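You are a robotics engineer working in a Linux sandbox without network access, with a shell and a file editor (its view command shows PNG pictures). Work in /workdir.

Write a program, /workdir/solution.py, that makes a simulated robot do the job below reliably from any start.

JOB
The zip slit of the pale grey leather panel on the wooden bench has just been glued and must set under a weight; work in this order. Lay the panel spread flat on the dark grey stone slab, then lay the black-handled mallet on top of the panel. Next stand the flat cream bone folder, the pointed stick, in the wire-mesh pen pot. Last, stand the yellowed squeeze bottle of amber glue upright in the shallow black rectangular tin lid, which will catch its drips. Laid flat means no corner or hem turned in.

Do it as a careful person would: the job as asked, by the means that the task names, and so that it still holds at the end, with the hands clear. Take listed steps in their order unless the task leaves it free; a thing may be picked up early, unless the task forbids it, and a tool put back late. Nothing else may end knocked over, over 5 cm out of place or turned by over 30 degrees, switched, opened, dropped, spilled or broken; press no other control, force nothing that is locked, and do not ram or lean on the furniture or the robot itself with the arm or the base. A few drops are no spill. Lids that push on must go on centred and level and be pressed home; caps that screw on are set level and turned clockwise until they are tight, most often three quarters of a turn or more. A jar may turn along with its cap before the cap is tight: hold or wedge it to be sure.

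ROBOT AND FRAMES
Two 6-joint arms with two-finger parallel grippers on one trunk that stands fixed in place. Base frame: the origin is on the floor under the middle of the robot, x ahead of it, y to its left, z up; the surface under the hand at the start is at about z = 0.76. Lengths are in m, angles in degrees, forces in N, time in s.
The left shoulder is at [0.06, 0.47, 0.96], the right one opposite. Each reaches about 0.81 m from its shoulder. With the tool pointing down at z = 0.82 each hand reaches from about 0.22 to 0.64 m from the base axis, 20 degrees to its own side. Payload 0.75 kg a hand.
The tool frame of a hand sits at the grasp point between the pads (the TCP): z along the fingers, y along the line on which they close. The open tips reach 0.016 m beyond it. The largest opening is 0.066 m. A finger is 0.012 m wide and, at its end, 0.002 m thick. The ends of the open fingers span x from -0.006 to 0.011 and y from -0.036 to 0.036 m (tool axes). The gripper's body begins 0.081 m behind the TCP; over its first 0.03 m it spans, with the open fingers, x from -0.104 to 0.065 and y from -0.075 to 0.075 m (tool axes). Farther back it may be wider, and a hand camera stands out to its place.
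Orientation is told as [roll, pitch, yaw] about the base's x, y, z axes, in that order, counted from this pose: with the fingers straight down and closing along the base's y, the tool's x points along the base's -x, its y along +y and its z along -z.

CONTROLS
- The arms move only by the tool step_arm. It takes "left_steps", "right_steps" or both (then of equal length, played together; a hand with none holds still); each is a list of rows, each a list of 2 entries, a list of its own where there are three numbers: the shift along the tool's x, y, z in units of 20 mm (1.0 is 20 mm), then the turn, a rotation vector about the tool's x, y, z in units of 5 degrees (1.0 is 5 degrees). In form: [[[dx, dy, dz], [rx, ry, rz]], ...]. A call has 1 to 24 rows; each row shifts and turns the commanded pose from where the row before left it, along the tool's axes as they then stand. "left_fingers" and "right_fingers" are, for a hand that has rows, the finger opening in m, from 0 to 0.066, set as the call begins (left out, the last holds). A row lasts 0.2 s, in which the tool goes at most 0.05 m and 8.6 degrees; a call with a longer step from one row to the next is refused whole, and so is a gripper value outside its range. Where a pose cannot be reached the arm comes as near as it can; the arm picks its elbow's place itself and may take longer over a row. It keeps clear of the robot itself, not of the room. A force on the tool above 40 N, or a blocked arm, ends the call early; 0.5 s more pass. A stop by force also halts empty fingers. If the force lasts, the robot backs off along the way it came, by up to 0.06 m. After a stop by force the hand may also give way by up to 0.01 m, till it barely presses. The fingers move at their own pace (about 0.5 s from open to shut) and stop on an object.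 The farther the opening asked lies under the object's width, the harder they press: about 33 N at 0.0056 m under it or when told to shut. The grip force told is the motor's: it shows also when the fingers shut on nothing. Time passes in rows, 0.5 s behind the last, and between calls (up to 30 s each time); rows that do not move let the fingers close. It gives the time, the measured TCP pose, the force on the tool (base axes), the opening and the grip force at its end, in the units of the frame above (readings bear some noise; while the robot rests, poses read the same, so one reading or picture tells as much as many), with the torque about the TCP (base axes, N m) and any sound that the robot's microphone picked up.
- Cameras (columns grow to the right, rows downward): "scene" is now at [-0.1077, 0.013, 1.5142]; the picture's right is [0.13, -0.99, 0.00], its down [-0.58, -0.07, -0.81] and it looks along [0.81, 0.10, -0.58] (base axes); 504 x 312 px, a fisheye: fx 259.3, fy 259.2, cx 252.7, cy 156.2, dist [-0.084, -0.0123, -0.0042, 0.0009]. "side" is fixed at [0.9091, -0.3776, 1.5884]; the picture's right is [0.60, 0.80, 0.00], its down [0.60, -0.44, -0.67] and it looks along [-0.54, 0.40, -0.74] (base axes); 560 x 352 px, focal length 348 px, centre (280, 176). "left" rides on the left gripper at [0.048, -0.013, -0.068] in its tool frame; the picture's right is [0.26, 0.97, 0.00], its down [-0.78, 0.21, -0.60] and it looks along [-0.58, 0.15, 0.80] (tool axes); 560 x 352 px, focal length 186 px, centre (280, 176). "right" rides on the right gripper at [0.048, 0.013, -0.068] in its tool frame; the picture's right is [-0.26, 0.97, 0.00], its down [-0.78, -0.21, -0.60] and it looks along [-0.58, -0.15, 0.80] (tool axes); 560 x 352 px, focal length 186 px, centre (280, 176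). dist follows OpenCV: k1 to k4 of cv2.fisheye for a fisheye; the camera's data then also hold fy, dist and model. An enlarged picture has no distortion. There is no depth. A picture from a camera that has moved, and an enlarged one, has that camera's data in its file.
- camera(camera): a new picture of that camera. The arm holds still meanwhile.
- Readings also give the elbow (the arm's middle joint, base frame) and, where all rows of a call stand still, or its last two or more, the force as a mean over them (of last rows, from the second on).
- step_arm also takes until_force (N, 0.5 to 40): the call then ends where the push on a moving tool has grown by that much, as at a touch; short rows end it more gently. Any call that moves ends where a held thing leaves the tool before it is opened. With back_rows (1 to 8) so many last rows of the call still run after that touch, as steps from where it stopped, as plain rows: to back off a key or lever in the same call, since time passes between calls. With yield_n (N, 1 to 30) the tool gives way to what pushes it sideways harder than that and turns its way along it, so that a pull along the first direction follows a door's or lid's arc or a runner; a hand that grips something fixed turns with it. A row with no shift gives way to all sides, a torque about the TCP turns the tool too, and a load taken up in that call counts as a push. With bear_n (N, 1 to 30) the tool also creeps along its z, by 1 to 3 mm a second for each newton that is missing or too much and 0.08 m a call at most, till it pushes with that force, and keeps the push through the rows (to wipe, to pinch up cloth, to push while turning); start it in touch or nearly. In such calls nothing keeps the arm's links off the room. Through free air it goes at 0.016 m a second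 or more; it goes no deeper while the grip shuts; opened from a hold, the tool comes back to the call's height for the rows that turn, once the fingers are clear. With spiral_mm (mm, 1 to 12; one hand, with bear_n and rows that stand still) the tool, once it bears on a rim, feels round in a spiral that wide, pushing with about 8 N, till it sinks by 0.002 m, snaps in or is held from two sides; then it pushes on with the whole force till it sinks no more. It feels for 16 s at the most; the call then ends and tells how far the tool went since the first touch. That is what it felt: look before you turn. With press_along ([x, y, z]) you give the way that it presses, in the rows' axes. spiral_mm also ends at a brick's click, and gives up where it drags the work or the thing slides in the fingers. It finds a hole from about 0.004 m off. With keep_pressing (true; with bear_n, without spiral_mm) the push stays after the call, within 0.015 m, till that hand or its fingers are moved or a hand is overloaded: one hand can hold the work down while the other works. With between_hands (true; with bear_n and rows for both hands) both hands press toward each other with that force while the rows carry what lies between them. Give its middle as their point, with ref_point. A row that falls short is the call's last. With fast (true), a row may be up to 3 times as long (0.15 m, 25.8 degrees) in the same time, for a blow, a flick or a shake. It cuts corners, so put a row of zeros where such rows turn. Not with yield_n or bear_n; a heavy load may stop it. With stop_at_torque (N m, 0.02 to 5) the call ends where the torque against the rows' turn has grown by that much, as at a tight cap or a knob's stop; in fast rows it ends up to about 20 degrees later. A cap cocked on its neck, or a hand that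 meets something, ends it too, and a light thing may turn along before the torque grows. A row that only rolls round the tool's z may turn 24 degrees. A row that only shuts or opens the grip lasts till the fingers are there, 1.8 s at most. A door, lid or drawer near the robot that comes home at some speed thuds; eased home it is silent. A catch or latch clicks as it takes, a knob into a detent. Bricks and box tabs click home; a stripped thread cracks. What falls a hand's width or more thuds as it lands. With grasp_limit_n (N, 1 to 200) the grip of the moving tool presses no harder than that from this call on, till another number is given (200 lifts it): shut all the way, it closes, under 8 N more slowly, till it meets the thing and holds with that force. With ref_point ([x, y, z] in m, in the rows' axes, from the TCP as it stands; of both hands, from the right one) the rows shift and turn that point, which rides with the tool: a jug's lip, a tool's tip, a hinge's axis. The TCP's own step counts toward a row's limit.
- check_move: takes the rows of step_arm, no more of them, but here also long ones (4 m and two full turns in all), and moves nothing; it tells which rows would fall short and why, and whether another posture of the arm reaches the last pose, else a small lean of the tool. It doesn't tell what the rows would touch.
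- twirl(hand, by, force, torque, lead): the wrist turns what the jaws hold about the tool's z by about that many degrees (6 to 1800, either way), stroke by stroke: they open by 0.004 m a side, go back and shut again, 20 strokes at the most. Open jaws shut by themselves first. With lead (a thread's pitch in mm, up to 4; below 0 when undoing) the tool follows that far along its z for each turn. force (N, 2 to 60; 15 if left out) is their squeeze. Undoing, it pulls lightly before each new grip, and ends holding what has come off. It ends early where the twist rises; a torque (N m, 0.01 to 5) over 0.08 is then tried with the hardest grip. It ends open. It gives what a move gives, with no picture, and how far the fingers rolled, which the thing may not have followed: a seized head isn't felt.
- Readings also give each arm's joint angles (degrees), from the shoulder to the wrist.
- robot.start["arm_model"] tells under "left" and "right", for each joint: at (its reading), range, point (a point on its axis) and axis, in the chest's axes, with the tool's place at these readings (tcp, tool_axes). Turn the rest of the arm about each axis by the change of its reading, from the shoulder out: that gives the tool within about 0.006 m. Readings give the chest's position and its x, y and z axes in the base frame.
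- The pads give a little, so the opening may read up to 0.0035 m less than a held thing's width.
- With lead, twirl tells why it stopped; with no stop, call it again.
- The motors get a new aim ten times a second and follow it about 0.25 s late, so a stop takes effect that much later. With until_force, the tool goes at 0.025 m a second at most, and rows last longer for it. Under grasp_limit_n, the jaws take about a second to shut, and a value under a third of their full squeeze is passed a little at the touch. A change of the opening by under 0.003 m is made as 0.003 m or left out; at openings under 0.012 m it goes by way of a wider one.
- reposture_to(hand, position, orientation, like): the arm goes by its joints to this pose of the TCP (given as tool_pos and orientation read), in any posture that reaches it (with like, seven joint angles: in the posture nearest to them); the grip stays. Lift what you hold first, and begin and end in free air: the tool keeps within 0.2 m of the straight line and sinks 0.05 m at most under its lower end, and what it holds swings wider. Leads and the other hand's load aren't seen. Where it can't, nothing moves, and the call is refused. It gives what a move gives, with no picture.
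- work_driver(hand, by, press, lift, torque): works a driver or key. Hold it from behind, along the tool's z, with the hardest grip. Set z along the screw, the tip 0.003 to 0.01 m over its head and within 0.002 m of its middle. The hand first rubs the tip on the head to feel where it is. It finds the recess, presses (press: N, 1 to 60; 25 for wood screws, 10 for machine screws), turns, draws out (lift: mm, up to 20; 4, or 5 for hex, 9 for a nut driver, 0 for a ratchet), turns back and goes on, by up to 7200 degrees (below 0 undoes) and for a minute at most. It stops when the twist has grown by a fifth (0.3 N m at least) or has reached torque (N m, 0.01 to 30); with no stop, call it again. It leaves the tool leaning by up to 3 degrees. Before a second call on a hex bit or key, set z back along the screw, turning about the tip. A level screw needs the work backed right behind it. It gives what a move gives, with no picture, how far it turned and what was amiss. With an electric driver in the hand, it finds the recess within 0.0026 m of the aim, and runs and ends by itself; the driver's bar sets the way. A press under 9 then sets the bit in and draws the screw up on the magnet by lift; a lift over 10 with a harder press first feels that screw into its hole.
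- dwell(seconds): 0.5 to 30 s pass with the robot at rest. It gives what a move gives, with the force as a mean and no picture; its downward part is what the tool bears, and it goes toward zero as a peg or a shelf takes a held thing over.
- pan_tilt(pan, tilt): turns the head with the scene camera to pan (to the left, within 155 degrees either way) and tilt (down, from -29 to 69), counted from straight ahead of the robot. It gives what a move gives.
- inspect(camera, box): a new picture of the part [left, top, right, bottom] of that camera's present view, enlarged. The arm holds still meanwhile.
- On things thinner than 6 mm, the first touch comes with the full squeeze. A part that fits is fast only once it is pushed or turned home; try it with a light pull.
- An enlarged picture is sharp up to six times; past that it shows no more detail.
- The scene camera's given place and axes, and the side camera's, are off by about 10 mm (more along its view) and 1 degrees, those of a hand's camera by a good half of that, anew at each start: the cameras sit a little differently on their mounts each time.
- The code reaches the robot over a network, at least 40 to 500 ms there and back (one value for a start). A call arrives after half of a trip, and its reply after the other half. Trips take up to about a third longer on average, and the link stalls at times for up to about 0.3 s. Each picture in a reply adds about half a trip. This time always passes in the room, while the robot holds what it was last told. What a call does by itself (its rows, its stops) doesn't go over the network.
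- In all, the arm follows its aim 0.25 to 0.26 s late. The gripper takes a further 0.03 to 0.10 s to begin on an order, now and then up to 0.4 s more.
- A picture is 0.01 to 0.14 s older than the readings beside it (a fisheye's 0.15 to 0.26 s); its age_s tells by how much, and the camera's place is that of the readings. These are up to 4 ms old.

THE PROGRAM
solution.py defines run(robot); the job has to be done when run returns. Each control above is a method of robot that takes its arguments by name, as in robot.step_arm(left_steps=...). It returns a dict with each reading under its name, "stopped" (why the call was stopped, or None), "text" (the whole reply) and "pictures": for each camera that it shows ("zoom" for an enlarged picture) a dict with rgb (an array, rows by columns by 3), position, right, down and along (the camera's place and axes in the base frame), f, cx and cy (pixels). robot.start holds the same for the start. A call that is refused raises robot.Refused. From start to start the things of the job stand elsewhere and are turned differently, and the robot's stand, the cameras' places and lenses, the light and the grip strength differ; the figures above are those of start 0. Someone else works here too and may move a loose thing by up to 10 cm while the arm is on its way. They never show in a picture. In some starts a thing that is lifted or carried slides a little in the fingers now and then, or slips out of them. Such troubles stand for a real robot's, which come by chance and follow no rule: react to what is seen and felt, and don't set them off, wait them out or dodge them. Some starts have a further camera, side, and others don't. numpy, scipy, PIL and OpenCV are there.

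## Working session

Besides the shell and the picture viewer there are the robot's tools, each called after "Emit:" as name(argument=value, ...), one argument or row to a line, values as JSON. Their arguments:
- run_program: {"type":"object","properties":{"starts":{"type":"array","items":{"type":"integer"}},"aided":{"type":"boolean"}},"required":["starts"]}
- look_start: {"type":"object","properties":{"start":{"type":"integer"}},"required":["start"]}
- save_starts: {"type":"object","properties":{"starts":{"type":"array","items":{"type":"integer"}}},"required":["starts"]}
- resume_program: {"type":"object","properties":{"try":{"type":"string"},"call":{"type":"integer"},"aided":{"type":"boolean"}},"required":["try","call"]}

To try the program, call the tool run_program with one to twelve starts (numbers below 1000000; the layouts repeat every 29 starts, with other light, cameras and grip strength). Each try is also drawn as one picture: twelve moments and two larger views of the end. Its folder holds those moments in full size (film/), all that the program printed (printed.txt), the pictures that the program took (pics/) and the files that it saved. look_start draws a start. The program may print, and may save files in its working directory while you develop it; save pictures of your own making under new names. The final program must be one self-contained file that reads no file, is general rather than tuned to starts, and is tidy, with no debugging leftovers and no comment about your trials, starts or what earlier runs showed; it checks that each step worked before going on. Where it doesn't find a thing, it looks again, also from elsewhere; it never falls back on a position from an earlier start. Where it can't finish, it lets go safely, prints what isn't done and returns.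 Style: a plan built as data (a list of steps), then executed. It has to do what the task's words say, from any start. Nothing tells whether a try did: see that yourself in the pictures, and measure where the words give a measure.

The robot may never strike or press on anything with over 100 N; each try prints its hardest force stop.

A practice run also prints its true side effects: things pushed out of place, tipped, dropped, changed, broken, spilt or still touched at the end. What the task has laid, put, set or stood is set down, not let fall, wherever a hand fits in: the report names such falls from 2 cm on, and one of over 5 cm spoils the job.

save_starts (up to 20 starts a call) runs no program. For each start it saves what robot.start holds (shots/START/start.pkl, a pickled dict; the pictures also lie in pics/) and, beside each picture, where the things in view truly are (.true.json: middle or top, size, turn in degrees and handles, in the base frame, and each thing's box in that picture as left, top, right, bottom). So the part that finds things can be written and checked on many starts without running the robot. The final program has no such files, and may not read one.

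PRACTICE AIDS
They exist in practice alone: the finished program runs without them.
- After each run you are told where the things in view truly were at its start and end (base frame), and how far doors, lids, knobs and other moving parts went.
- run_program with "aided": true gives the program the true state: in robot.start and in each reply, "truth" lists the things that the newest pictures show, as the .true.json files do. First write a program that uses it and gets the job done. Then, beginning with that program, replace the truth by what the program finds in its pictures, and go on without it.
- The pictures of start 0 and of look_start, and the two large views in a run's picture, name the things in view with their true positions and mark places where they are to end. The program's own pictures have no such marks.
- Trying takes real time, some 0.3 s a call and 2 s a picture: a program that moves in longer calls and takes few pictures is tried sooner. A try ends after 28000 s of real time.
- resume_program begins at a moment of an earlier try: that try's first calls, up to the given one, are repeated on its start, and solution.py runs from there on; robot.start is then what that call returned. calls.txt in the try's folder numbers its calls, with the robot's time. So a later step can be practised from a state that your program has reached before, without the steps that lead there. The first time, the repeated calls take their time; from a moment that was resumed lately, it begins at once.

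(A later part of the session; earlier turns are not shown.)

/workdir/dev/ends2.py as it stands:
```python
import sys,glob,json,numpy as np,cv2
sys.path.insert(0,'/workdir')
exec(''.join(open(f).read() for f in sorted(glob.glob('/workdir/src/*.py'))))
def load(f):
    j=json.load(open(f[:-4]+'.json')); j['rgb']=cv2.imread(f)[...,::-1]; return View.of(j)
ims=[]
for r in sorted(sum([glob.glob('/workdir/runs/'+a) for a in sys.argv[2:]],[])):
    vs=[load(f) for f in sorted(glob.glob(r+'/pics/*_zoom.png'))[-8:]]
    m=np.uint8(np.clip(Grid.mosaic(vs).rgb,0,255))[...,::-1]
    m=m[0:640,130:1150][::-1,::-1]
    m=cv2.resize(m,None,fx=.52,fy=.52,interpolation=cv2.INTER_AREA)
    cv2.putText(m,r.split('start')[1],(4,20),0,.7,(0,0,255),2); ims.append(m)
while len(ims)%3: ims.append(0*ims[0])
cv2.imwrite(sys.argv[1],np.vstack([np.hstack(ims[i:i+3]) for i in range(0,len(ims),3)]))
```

Emit:
run_program(
  starts=[3000,3001,3002,3003,3004,3005,3006,3007,3008,3009,3010,3011],
  aided=false,
)

```text
start 3000: the program ran to its end; ended at 606 s after 425 calls; force stops 0; side effects: none; picture: runs/056_start3000/film.png
truly, at the start (base frame, m): bag panel in work middle [0.33, -0.267, 0.761], its own corners [[0.241, -0.184, 0.761], [0.272, -0.373, 0.762], [0.403, -0.352, 0.761], [0.372, -0.163, 0.761]], 100% lying open; granite slab top [0.42, 0.022, 0.789], turned 88.0 degrees; two-faced mallet middle [0.631, -0.142, 0.772], turned 172.0 degrees; blunt bone folder middle [0.34, 0.301, 0.763], turned -115.0 degrees; pen pot top [0.52, 0.219, 0.764], turned -41.0 degrees; used glue bottle middle [0.662, 0.107, 0.819], turned -78.0 degrees; ink pad lid top [0.555, -0.366, 0.764], turned 136.0 degrees; pen pot middle [0.52, 0.219, 0.809], turned -41.0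 degrees; granite slab middle [0.42, 0.022, 0.775], turned 88.0 degrees; nozzle cap of the used glue bottle middle [0.662, 0.107, 0.898], turned -78.0 degrees; lift-off lid of the ink pad middle [0.555, -0.366, 0.765], turned 136.0 degrees; pad of work tickets middle [0.68, 0.235, 0.763], turned -84.0 degrees; pencil middle [0.63, 0.41, 0.764], turned -80.0 degrees
truly, at the end (base frame, m): bag panel in work middle [0.428, 0.017, 0.791], its own corners [[0.364, 0.119, 0.791], [0.347, -0.072, 0.792], [0.479, -0.083, 0.791], [0.492, 0.109, 0.791]], 100% lying open; granite slab top [0.42, 0.022, 0.789], turned 88.0 degrees; two-faced mallet middle [0.411, 0.045, 0.803], turned -164.0 degrees; blunt bone folder middle [0.524, 0.192, 0.837], turned 89.0 degrees; used glue bottle middle [0.559, -0.366, 0.823], turned -170.0 degrees; ink pad lid top [0.555, -0.366, 0.764], turned 136.0 degrees; nozzle cap of the used glue bottle middle [0.559, -0.366, 0.901], turned -170.0 degrees; glue brush middle [0.385, -0.726, 0.765], turned -87.0 degrees; lid of the glue pot middle [0.41, -0.8, 0.818], turned -90.0 degrees; glue pot middle [0.41, -0.8, 0.791], turned -90.0 degrees; lift-off lid of the ink pad middle [0.555, -0.366, 0.765], turned 136.0 degrees
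While trying to stand the folder in the pen pot: the folder is no longer where it was.
While trying to stand the folder in the pen pot: stopped in row 4 (left hand): the held thing left the tool.
While trying to stand the folder in the pen pot: stopped in row 4 (left hand): the held thing left the tool.
While trying to stand the glue bottle in the tin lid: the left hand cannot reach [0.644 0.101 0.877].
The job is done.

start 3001: the program ran to its end; ended at 456 s after 332 calls; force stops 0; side effects: none; picture: runs/056_start3001/film.png
truly, at the start (base frame, m): bag panel in work middle [0.33, -0.217, 0.761], its own corners [[0.241, -0.134, 0.761], [0.272, -0.323, 0.762], [0.403, -0.302, 0.761], [0.372, -0.113, 0.761]], 100% lying open; granite slab top [0.401, 0.009, 0.789], turned -88.0 degrees; two-faced mallet middle [0.679, -0.161, 0.772], turned 14.0 degrees; blunt bone folder middle [0.331, 0.145, 0.763], turned 7.0 degrees; pen pot top [0.524, 0.27, 0.764], turned 180.0 degrees; used glue bottle middle [0.612, 0.051, 0.819], turned 10.0 degrees; ink pad lid top [0.464, -0.193, 0.764], turned -89.0 degrees; pen pot middle [0.524, 0.27, 0.809], turned 180.0 degrees; granite slab middle [0.401, 0.009, 0.775], turned -88.0 degrees; lift-off lid of the ink pad middle [0.464, -0.193, 0.765], turned -89.0 degrees; nozzle cap of the used glue bottle middle [0.612, 0.051, 0.898], turned 10.0 degrees; pad of work tickets middle [0.68, 0.285, 0.763], turned -84.0 degrees; pencil middle [0.63, 0.46, 0.764], turned -80.0 degrees
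truly, at the end (base frame, m): bag panel in work middle [0.413, 0.009, 0.791], its own corners [[0.345, 0.109, 0.792], [0.333, -0.082, 0.791], [0.465, -0.089, 0.791], [0.475, 0.102, 0.792]], 100% lying open; granite slab top [0.401, 0.009, 0.789], turned -88.0 degrees; two-faced mallet middle [0.374, -0.035, 0.803], turned -33.0 degrees; blunt bone folder middle [0.538, 0.247, 0.837], turned 113.0 degrees; pen pot top [0.525, 0.269, 0.764], turned 179.0 degrees; used glue bottle middle [0.463, -0.194, 0.823], turned -76.0 degrees; ink pad lid top [0.464, -0.193, 0.764], turned -89.0 degrees; glue brush middle [0.385, -0.676, 0.765], turned -87.0 degrees; lid of the glue pot middle [0.41, -0.75, 0.818], turned -90.0 degrees; glue pot middle [0.41, -0.75, 0.791], turned -90.0 degrees; nozzle cap of the used glue bottle middle [0.463, -0.194, 0.901], turned -76.0 degrees; nozzle cap of the new glue bottle middle [0.55, -0.75, 0.898], turned -70.0 degrees; steel star stamp middle [0.38, -0.819, 0.767], turned -90.0 degrees; pen pot middle [0.525, 0.269, 0.809], turned 179.0 degrees
The job is done.

start 3002: the program ran to its end; ended at 316 s after 304 calls; force stops 0; side effects: none; picture: runs/056_start3002/film.png
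truly, at the start (base frame, m): bag panel in work middle [0.28, -0.317, 0.761], its own corners [[0.191, -0.234, 0.761], [0.222, -0.423, 0.762], [0.353, -0.402, 0.761], [0.322, -0.213, 0.761]], 100% lying open; granite slab top [0.351, -0.024, 0.789], turned -110.0 degrees; two-faced mallet middle [0.62, -0.372, 0.772], turned 46.0 degrees; blunt bone folder middle [0.265, 0.244, 0.763], turned 145.0 degrees; pen pot top [0.416, 0.177, 0.764], turned -175.0 degrees; used glue bottle middle [0.558, 0.008, 0.819], turned 152.0 degrees; ink pad lid top [0.421, -0.369, 0.764], turned 102.0 degrees; granite slab middle [0.351, -0.024, 0.775], turned -110.0 degrees; nozzle cap of the used glue bottle middle [0.558, 0.008, 0.898], turned 152.0 degrees; pen pot middle [0.416, 0.177, 0.809], turned -175.0 degrees; pad of work tickets middle [0.63, 0.185, 0.763], turned -84.0 degrees; lift-off lid of the ink pad middle [0.421, -0.369, 0.765], turned 102.0 degrees
truly, at the end (base frame, m): bag panel in work middle [0.357, -0.036, 0.791], its own corners [[0.318, 0.078, 0.795], [0.256, -0.103, 0.791], [0.382, -0.145, 0.791], [0.443, 0.037, 0.791]], 100% lying open; granite slab top [0.351, -0.024, 0.789], turned -110.0 degrees; two-faced mallet middle [0.329, -0.056, 0.803], turned -38.0 degrees; blunt bone folder middle [0.411, 0.151, 0.837], turned 70.0 degrees; pen pot top [0.416, 0.177, 0.764], turned -175.0 degrees; used glue bottle middle [0.419, -0.37, 0.823], turned 69.0 degrees; ink pad lid top [0.421, -0.369, 0.764], turned 102.0 degrees; nozzle cap of the used glue bottle middle [0.419, -0.37, 0.901], turned 69.0 degrees; lift-off lid of the ink pad middle [0.421, -0.369, 0.765], turned 102.0 degrees; glue brush middle [0.335, -0.776, 0.765], turned -87.0 degrees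; lid of the glue pot middle [0.36, -0.85, 0.818], turned -90.0 degrees; pen pot middle [0.416, 0.177, 0.809], turned -175.0 degrees
truly, parts that move: drying fan vanes turns from 0 (shut) to 180 (open) degrees: 0 at the start, 0 to 0 on the way, 0 at the end; drying fan speed dial turns from 0 (shut) to 120 (open) degrees: 0 at the start, 0 to 0 on the way, 0 at the end
While trying to stand the folder in the pen pot: the folder is no longer where it was.
The job is done.

start 3003: the program ran to its end; ended at 325 s after 244 calls; force stops 0; side effects: none; picture: runs/056_start3003/film.png
truly, at the start (base frame, m): bag panel in work middle [0.28, -0.317, 0.761], its own corners [[0.191, -0.234, 0.761], [0.222, -0.423, 0.762], [0.353, -0.402, 0.761], [0.322, -0.213, 0.761]], 100% lying open; granite slab top [0.318, -0.079, 0.789], turned 180.0 degrees; two-faced mallet middle [0.591, -0.186, 0.772], turned 130.0 degrees; blunt bone folder middle [0.28, 0.096, 0.763], turned 30.0 degrees; used glue bottle middle [0.476, 0.086, 0.819], turned 109.0 degrees; ink pad lid top [0.415, -0.33, 0.764], turned -90.0 degrees; nozzle cap of the used glue bottle middle [0.476, 0.086, 0.898], turned 109.0 degrees; lift-off lid of the ink pad middle [0.415, -0.33, 0.765], turned -90.0 degrees; granite slab middle [0.318, -0.079, 0.775], turned 180.0 degrees; pen pot middle [0.41, 0.23, 0.809], turned 178.0 degrees
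truly, at the end (base frame, m): bag panel in work middle [0.323, -0.078, 0.791], its own corners [[0.251, 0.018, 0.797], [0.248, -0.173, 0.791], [0.38, -0.174, 0.791], [0.382, 0.017, 0.792]], 100% lying open; granite slab top [0.318, -0.079, 0.789], turned 180.0 degrees; two-faced mallet middle [0.302, -0.128, 0.803], turned -10.0 degrees; blunt bone folder middle [0.401, 0.206, 0.837], turned 58.0 degrees; pen pot top [0.41, 0.23, 0.764], turned 178.0 degrees; used glue bottle middle [0.415, -0.329, 0.823], turned 15.0 degrees; ink pad lid top [0.415, -0.33, 0.764], turned -90.0 degrees; nozzle cap of the used glue bottle middle [0.415, -0.329, 0.901], turned 15.0 degrees; lift-off lid of the ink pad middle [0.415, -0.33, 0.765], turned -90.0 degrees; glue brush middle [0.335, -0.776, 0.765], turned -87.0 degrees; pen pot middle [0.41, 0.23, 0.809], turned 178.0 degrees; lid of the glue pot middle [0.36, -0.85, 0.818], turned -90.0 degrees
truly, parts that move: drying fan vanes turns from 0 (shut) to 180 (open) degrees: 0 at the start, 0 to 0 on the way, 0 at the end
The job is done.

start 3004: the program ran to its end; ended at 383 s after 320 calls; force stops 0; side effects: none; picture: runs/056_start3004/film.png
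truly, at the start (base frame, m): bag panel in work middle [0.33, -0.217, 0.761], its own corners [[0.241, -0.134, 0.761], [0.272, -0.323, 0.762], [0.403, -0.302, 0.761], [0.372, -0.113, 0.761]], 100% lying open; granite slab top [0.358, 0.102, 0.789], turned -160.0 degrees; two-faced mallet middle [0.674, -0.053, 0.772], turned 89.0 degrees; blunt bone folder middle [0.437, 0.259, 0.763], turned 2.0 degrees; pen pot top [0.456, 0.339, 0.764], turned 160.0 degrees; used glue bottle middle [0.558, 0.266, 0.819], turned -85.0 degrees; ink pad lid top [0.542, -0.32, 0.764], turned 109.0 degrees; granite slab middle [0.358, 0.102, 0.775], turned -160.0 degrees; nozzle cap of the used glue bottle middle [0.558, 0.266, 0.898], turned -85.0 degrees; pen pot middle [0.456, 0.339, 0.809], turned 160.0 degrees
truly, at the end (base frame, m): bag panel in work middle [0.365, 0.099, 0.791], its own corners [[0.266, 0.169, 0.791], [0.322, -0.015, 0.791], [0.449, 0.025, 0.791], [0.39, 0.207, 0.791]], 100% lying open; granite slab top [0.358, 0.102, 0.789], turned -160.0 degrees; two-faced mallet middle [0.406, 0.08, 0.803], turned 70.0 degrees; blunt bone folder middle [0.477, 0.322, 0.837], turned 134.0 degrees; pen pot top [0.456, 0.339, 0.764], turned 159.0 degrees; used glue bottle middle [0.541, -0.324, 0.823], turned 115.0 degrees; ink pad lid top [0.542, -0.32, 0.764], turned 109.0 degrees; glue brush middle [0.385, -0.676, 0.765], turned -87.0 degrees; pen pot middle [0.456, 0.339, 0.809], turned 159.0 degrees; lid of the glue pot middle [0.41, -0.75, 0.818], turned -90.0 degrees; nozzle cap of the used glue bottle middle [0.541, -0.324, 0.901], turned 115.0 degrees; glue pot middle [0.41, -0.75, 0.791], turned -90.0 degrees; nozzle cap of the new glue bottle middle [0.55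, -0.75, 0.898], turned -70.0 degrees; steel star stamp middle [0.38, -0.819, 0.767], turned -90.0 degrees
The job is done.

start 3005: the program ran to its end; ended at 359 s after 278 calls; force stops 0; side effects: none; picture: runs/056_start3005/film.png
truly, at the start (base frame, m): bag panel in work middle [0.33, -0.267, 0.761], its own corners [[0.241, -0.184, 0.761], [0.272, -0.373, 0.762], [0.403, -0.352, 0.761], [0.372, -0.163, 0.761]], 100% lying open; granite slab top [0.361, 0.001, 0.789], turned 13.0 degrees; two-faced mallet middle [0.675, -0.25, 0.772], turned 82.0 degrees; blunt bone folder middle [0.336, 0.291, 0.763], turned 174.0 degrees; pen pot top [0.559, 0.216, 0.764], turned 54.0 degrees; used glue bottle middle [0.581, 0.069, 0.819], turned 66.0 degrees; ink pad lid top [0.465, -0.28, 0.764], turned -90.0 degrees; granite slab middle [0.361, 0.001, 0.775], turned 13.0 degrees; lift-off lid of the ink pad middle [0.465, -0.28, 0.765], turned -90.0 degrees; nozzle cap of the used glue bottle middle [0.581, 0.069, 0.898], turned 66.0 degrees; pen pot middle [0.559, 0.216, 0.809], turned 54.0 degrees; pad of work tickets middle [0.68, 0.235, 0.763], turned -84.0 degrees
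truly, at the end (base frame, m): bag panel in work middle [0.375, 0.007, 0.791], its own corners [[0.286, 0.087, 0.791], [0.321, -0.102, 0.791], [0.451, -0.075, 0.791], [0.41, 0.112, 0.791]], 100% lying open; granite slab top [0.361, 0.001, 0.789], turned 13.0 degrees; two-faced mallet middle [0.347, 0.031, 0.803], turned -148.0 degrees; blunt bone folder middle [0.59, 0.221, 0.838], turned -160.0 degrees; pen pot top [0.562, 0.216, 0.764], turned 55.0 degrees; used glue bottle middle [0.469, -0.281, 0.823], turned -16.0 degrees; ink pad lid top [0.465, -0.28, 0.764], turned -90.0 degrees; nozzle cap of the used glue bottle middle [0.469, -0.281, 0.901], turned -16.0 degrees; glue brush middle [0.385, -0.726, 0.765], turned -87.0 degrees; lid of the glue pot middle [0.41, -0.8, 0.818], turned -90.0 degrees; lift-off lid of the ink pad middle [0.465, -0.28, 0.765], turned -90.0 degrees; glue pot middle [0.41, -0.8, 0.791], turned -90.0 degrees
The job is done.

start 3006: the program ran to its end; ended at 248 s after 238 calls; force stops 0; side effects: none; picture: runs/056_start3006/film.png
truly, at the start (base frame, m): bag panel in work middle [0.33, -0.317, 0.761], its own corners [[0.241, -0.234, 0.761], [0.272, -0.423, 0.762], [0.403, -0.402, 0.761], [0.372, -0.213, 0.761]], 100% lying open; granite slab top [0.324, -0.1, 0.789], turned 3.0 degrees; two-faced mallet middle [0.75, -0.316, 0.772], turned 70.0 degrees; blunt bone folder middle [0.425, 0.185, 0.763], turned 176.0 degrees; pen pot top [0.441, 0.085, 0.764], turned 113.0 degrees; used glue bottle middle [0.606, -0.036, 0.819], turned -171.0 degrees; ink pad lid top [0.448, -0.32, 0.764], turned 87.0 degrees; pen pot middle [0.441, 0.085, 0.809], turned 113.0 degrees; granite slab middle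 [0.324, -0.1, 0.775], turned 3.0 degrees; nozzle cap of the used glue bottle middle [0.606, -0.036, 0.898], turned -171.0 degrees; lift-off lid of the ink pad middle [0.448, -0.32, 0.765], turned 87.0 degrees; pad of work tickets middle [0.68, 0.185, 0.763], turned -84.0 degrees
truly, at the end (base frame, m): bag panel in work middle [0.324, -0.098, 0.791], its own corners [[0.249, -0.004, 0.791], [0.253, -0.196, 0.791], [0.385, -0.192, 0.791], [0.378, -0.001, 0.791]], 100% lying open; granite slab top [0.324, -0.1, 0.789], turned 3.0 degrees; two-faced mallet middle [0.303, -0.072, 0.803], turned -159.0 degrees; blunt bone folder middle [0.466, 0.1, 0.838], turned -141.0 degrees; pen pot top [0.442, 0.086, 0.764], turned 112.0 degrees; used glue bottle middle [0.448, -0.321, 0.823], turned 95.0 degrees; ink pad lid top [0.448, -0.32, 0.764], turned 87.0 degrees; nozzle cap of the used glue bottle middle [0.448, -0.321, 0.901], turned 95.0 degrees; lift-off lid of the ink pad middle [0.448, -0.32, 0.765], turned 87.0 degrees; glue brush middle [0.385, -0.776, 0.765], turned -87.0 degrees; lid of the glue pot middle [0.41, -0.85, 0.818], turned -90.0 degrees
truly, parts that move: drying fan vanes turns from 0 (shut) to 180 (open) degrees: 0 at the start, 0 to 0 on the way, 0 at the end
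The job is done.

start 3007: the program ran to its end; ended at 246 s after 239 calls; force stops 2, the hardest at 40 N; side effects: none; picture: runs/056_start3007/film.png
truly, at the start (base frame, m): bag panel in work middle [0.33, -0.317, 0.761], its own corners [[0.241, -0.234, 0.761], [0.272, -0.423, 0.762], [0.403, -0.402, 0.761], [0.372, -0.213, 0.761]], 100% lying open; granite slab top [0.339, -0.082, 0.789], turned -171.0 degrees; two-faced mallet middle [0.588, -0.421, 0.772], turned -4.0 degrees; blunt bone folder middle [0.377, 0.2, 0.763], turned -92.0 degrees; pen pot top [0.465, 0.116, 0.764], turned -102.0 degrees; used glue bottle middle [0.578, 0.022, 0.819], turned 142.0 degrees; ink pad lid top [0.465, -0.33, 0.764], turned -90.0 degrees; pen pot middle [0.465, 0.116, 0.809], turned -102.0 degrees; granite slab middle [0.339, -0.082, 0.775], turned -171.0 degrees; nozzle cap of the used glue bottle middle [0.578, 0.022, 0.898], turned 142.0 degrees; lift-off lid of the ink pad middle [0.465, -0.33, 0.765], turned -90.0 degrees; pad of work tickets middle [0.68, 0.185, 0.763], turned -84.0 degrees
truly, at the end (base frame, m): bag panel in work middle [0.341, -0.081, 0.791], its own corners [[0.251, 0.0, 0.793], [0.285, -0.189, 0.791], [0.415, -0.165, 0.791], [0.38, 0.024, 0.791]], 100% lying open; granite slab top [0.339, -0.082, 0.789], turned -171.0 degrees; two-faced mallet middle [0.327, -0.111, 0.803], turned -12.0 degrees; blunt bone folder middle [0.479, 0.092, 0.838], turned 116.0 degrees; pen pot top [0.465, 0.116, 0.764], turned -102.0 degrees; used glue bottle middle [0.47, -0.328, 0.823], turned 59.0 degrees; ink pad lid top [0.465, -0.33, 0.764], turned -90.0 degrees; nozzle cap of the used glue bottle middle [0.47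, -0.328, 0.901], turned 59.0 degrees; lift-off lid of the ink pad middle [0.465, -0.33, 0.765], turned -90.0 degrees; glue brush middle [0.385, -0.776, 0.765], turned -87.0 degrees
truly, parts that move: drying fan vanes turns from 0 (shut) to 180 (open) degrees: 0 at the start, 0 to 0 on the way, 0 at the end
The job is done.

start 3008: the program ran to its end; ended at 282 s after 240 calls; force stops 0; side effects: none; picture: runs/056_start3008/film.png
truly, at the start (base frame, m): bag panel in work middle [0.28, -0.317, 0.761], its own corners [[0.191, -0.234, 0.761], [0.222, -0.423, 0.762], [0.353, -0.402, 0.761], [0.322, -0.213, 0.761]], 100% lying open; granite slab top [0.337, -0.088, 0.789], turned 86.0 degrees; two-faced mallet middle [0.763, -0.171, 0.772], turned 93.0 degrees; blunt bone folder middle [0.261, 0.107, 0.763], turned -31.0 degrees; pen pot top [0.43, 0.16, 0.764], turned 154.0 degrees; used glue bottle middle [0.511, 0.044, 0.819], turned -106.0 degrees; ink pad lid top [0.403, -0.43, 0.764], turned -96.0 degrees; nozzle cap of the used glue bottle middle [0.511, 0.044, 0.898], turned -106.0 degrees; pen pot middle [0.43, 0.16, 0.809], turned 154.0 degrees; granite slab middle [0.337, -0.088, 0.775], turned 86.0 degrees; lift-off lid of the ink pad middle [0.403, -0.43, 0.765], turned -96.0 degrees
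truly, at the end (base frame, m): bag panel in work middle [0.338, -0.085, 0.791], its own corners [[0.269, 0.013, 0.791], [0.262, -0.179, 0.791], [0.394, -0.182, 0.791], [0.398, 0.009, 0.791]], 100% lying open; granite slab top [0.337, -0.088, 0.789], turned 86.0 degrees; two-faced mallet middle [0.309, -0.062, 0.803], turned -141.0 degrees; blunt bone folder middle [0.433, 0.136, 0.836], turned 89.0 degrees; pen pot top [0.43, 0.16, 0.764], turned 154.0 degrees; used glue bottle middle [0.404, -0.434, 0.823], turned 154.0 degrees; ink pad lid top [0.403, -0.43, 0.764], turned -96.0 degrees; nozzle cap of the used glue bottle middle [0.404, -0.434, 0.901], turned 154.0 degrees; lift-off lid of the ink pad middle [0.403, -0.43, 0.765], turned -96.0 degrees; glue brush middle [0.335, -0.776, 0.765], turned -87.0 degrees; lid of the glue pot middle [0.36, -0.85, 0.818], turned -90.0 degrees
truly, parts that move: drying fan vanes turns from 0 (shut) to 180 (open) degrees: 0 at the start, 0 to 0 on the way, 0 at the end
The job is done.

start 3009: the program ran to its end; ended at 301 s after 286 calls; force stops 0; side effects: none; picture: runs/056_start3009/film.png
truly, at the start (base frame, m): bag panel in work middle [0.33, -0.267, 0.761], its own corners [[0.241, -0.184, 0.761], [0.272, -0.373, 0.762], [0.403, -0.352, 0.761], [0.372, -0.163, 0.761]], 100% lying open; granite slab top [0.372, -0.023, 0.789], turned -160.0 degrees; two-faced mallet middle [0.63, -0.11, 0.772], turned 144.0 degrees; blunt bone folder middle [0.315, 0.235, 0.763], turned 116.0 degrees; pen pot top [0.42, 0.235, 0.764], turned 101.0 degrees; used glue bottle middle [0.522, 0.227, 0.819], turned 170.0 degrees; ink pad lid top [0.535, -0.373, 0.764], turned -108.0 degrees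; granite slab middle [0.372, -0.023, 0.775], turned -160.0 degrees; pen pot middle [0.42, 0.235, 0.809], turned 101.0 degrees; nozzle cap of the used glue bottle middle [0.522, 0.227, 0.898], turned 170.0 degrees; lift-off lid of the ink pad middle [0.535, -0.373, 0.765], turned -108.0 degrees
truly, at the end (base frame, m): bag panel in work middle [0.383, -0.025, 0.791], its own corners [[0.278, 0.034, 0.791], [0.354, -0.142, 0.791], [0.475, -0.088, 0.791], [0.396, 0.086, 0.791]], 100% lying open; granite slab top [0.372, -0.023, 0.789], turned -160.0 degrees; two-faced mallet middle [0.355, -0.005, 0.803], turned -135.0 degrees; blunt bone folder middle [0.434, 0.26, 0.838], turned -111.0 degrees; used glue bottle middle [0.536, -0.373, 0.823], turned 170.0 degrees; ink pad lid top [0.535, -0.373, 0.764], turned -108.0 degrees; nozzle cap of the used glue bottle middle [0.536, -0.373, 0.901], turned 170.0 degrees; glue brush middle [0.385, -0.726, 0.765], turned -87.0 degrees; lid of the glue pot middle [0.41, -0.8, 0.818], turned -90.0 degrees; pen pot middle [0.421, 0.236, 0.809], turned 102.0 degrees; lift-off lid of the ink pad middle [0.535, -0.373, 0.765], turned -108.0 degrees; glue pot middle [0.41, -0.8, 0.791], turned -90.0 degrees
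The job is done.

start 3010: the program ran to its end; ended at 381 s after 320 calls; force stops 0; side effects: none; picture: runs/056_start3010/film.png
truly, at the start (base frame, m): bag panel in work middle [0.33, -0.217, 0.761], its own corners [[0.241, -0.134, 0.761], [0.272, -0.323, 0.762], [0.403, -0.302, 0.761], [0.372, -0.113, 0.761]], 100% lying open; granite slab top [0.355, 0.033, 0.789], turned -89.0 degrees; two-faced mallet middle [0.6, -0.112, 0.772], turned 0.0 degrees; blunt bone folder middle [0.375, 0.185, 0.763], turned 170.0 degrees; pen pot top [0.409, 0.299, 0.764], turned -45.0 degrees; used glue bottle middle [0.651, 0.075, 0.819], turned -46.0 degrees; ink pad lid top [0.456, -0.294, 0.764], turned -84.0 degrees; pen pot middle [0.409, 0.299, 0.809], turned -45.0 degrees; granite slab middle [0.355, 0.033, 0.775], turned -89.0 degrees; lift-off lid of the ink pad middle [0.456, -0.294, 0.765], turned -84.0 degrees; nozzle cap of the used glue bottle middle [0.651, 0.075, 0.898], turned -46.0 degrees; pad of work tickets middle [0.68, 0.285, 0.763], turned -84.0 degrees
truly, at the end (base frame, m): bag panel in work middle [0.366, 0.024, 0.791], its own corners [[0.297, 0.123, 0.797], [0.287, -0.068, 0.791], [0.419, -0.074, 0.791], [0.427, 0.117, 0.792]], 100% lying open; granite slab top [0.355, 0.033, 0.789], turned -89.0 degrees; two-faced mallet middle [0.347, -0.025, 0.803], turned -10.0 degrees; blunt bone folder middle [0.414, 0.312, 0.837], turned -94.0 degrees; pen pot top [0.409, 0.286, 0.764], turned -44.0 degrees; used glue bottle middle [0.454, -0.296, 0.823], turned -77.0 degrees; ink pad lid top [0.456, -0.294, 0.764], turned -84.0 degrees; nozzle cap of the used glue bottle middle [0.454, -0.296, 0.901], turned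 -77.0 degrees; glue brush middle [0.385, -0.676, 0.765], turned -87.0 degrees; pen pot middle [0.409, 0.286, 0.809], turned -44.0 degrees; lid of the glue pot middle [0.41, -0.75, 0.818], turned -90.0 degrees; glue pot middle [0.41, -0.75, 0.791], turned -90.0 degrees; lift-off lid of the ink pad middle [0.456, -0.294, 0.765], turned -84.0 degrees; steel star stamp middle [0.38, -0.819, 0.767], turned -90.0 degrees
The job is done.

start 3011: the program ran to its end; ended at 242 s after 242 calls; force stops 0; side effects: none; picture: runs/056_start3011/film.png
truly, at the start (base frame, m): bag panel in work middle [0.28, -0.217, 0.761], its own corners [[0.191, -0.134, 0.761], [0.222, -0.323, 0.762], [0.353, -0.302, 0.761], [0.322, -0.113, 0.761]], 100% lying open; granite slab top [0.325, 0.004, 0.789], turned -93.0 degrees; two-faced mallet middle [0.632, -0.148, 0.772], turned 140.0 degrees; blunt bone folder middle [0.273, 0.226, 0.763], turned -106.0 degrees; pen pot top [0.476, 0.3, 0.764], turned 119.0 degrees; used glue bottle middle [0.628, 0.136, 0.819], turned 75.0 degrees; ink pad lid top [0.415, -0.23, 0.764], turned -90.0 degrees; granite slab middle [0.325, 0.004, 0.775], turned -93.0 degrees; lift-off lid of the ink pad middle [0.415, -0.23, 0.765], turned -90.0 degrees; pen pot middle [0.476, 0.3, 0.809], turned 119.0 degrees; nozzle cap of the used glue bottle middle [0.628, 0.136, 0.898], turned 75.0 degrees; pad of work tickets middle [0.63, 0.285, 0.763], turned -84.0 degrees
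truly, at the end (base frame, m): bag panel in work middle [0.332, -0.007, 0.791], its own corners [[0.263, 0.091, 0.791], [0.254, -0.1, 0.791], [0.387, -0.104, 0.791], [0.391, 0.088, 0.791]], 100% lying open; granite slab top [0.325, 0.004, 0.789], turned -93.0 degrees; two-faced mallet middle [0.33, 0.025, 0.803], turned 169.0 degrees; blunt bone folder middle [0.481, 0.293, 0.827], turned 118.0 degrees; pen pot top [0.476, 0.3, 0.764], turned 119.0 degrees; used glue bottle middle [0.412, -0.229, 0.823], turned 81.0 degrees; ink pad lid top [0.415, -0.23, 0.764], turned -90.0 degrees; glue brush middle [0.335, -0.676, 0.765], turned -87.0 degrees; lid of the glue pot middle [0.36, -0.75, 0.818], turned -90.0 degrees; nozzle cap of the used glue bottle middle [0.412, -0.229, 0.901], turned 81.0 degrees; glue pot middle [0.36, -0.75, 0.791], turned -90.0 degrees; nozzle cap of the new glue bottle middle [0.5, -0.75, 0.898], turned -70.0 degrees; pen pot middle [0.476, 0.3, 0.809], turned 119.0 degrees; new glue bottle middle [0.5, -0.75, 0.819], turned -70.0 degrees; lift-off lid of the ink pad middle [0.415, -0.23, 0.765], turned -90.0 degrees; steel star stamp middle [0.33, -0.819, 0.767], turned -90.0 degrees
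The job is done.
```

```bash
cd /workdir && cat src/*.py | diff - solution.py && echo same; wc -l solution.py; python dev/ends2.py dev/e1.png '056_*'; ls -la dev/e1.png
```

```text
same
1770 solution.py
-rw-r--r-- 1 agent agent 2772420 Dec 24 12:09 dev/e1.png
```

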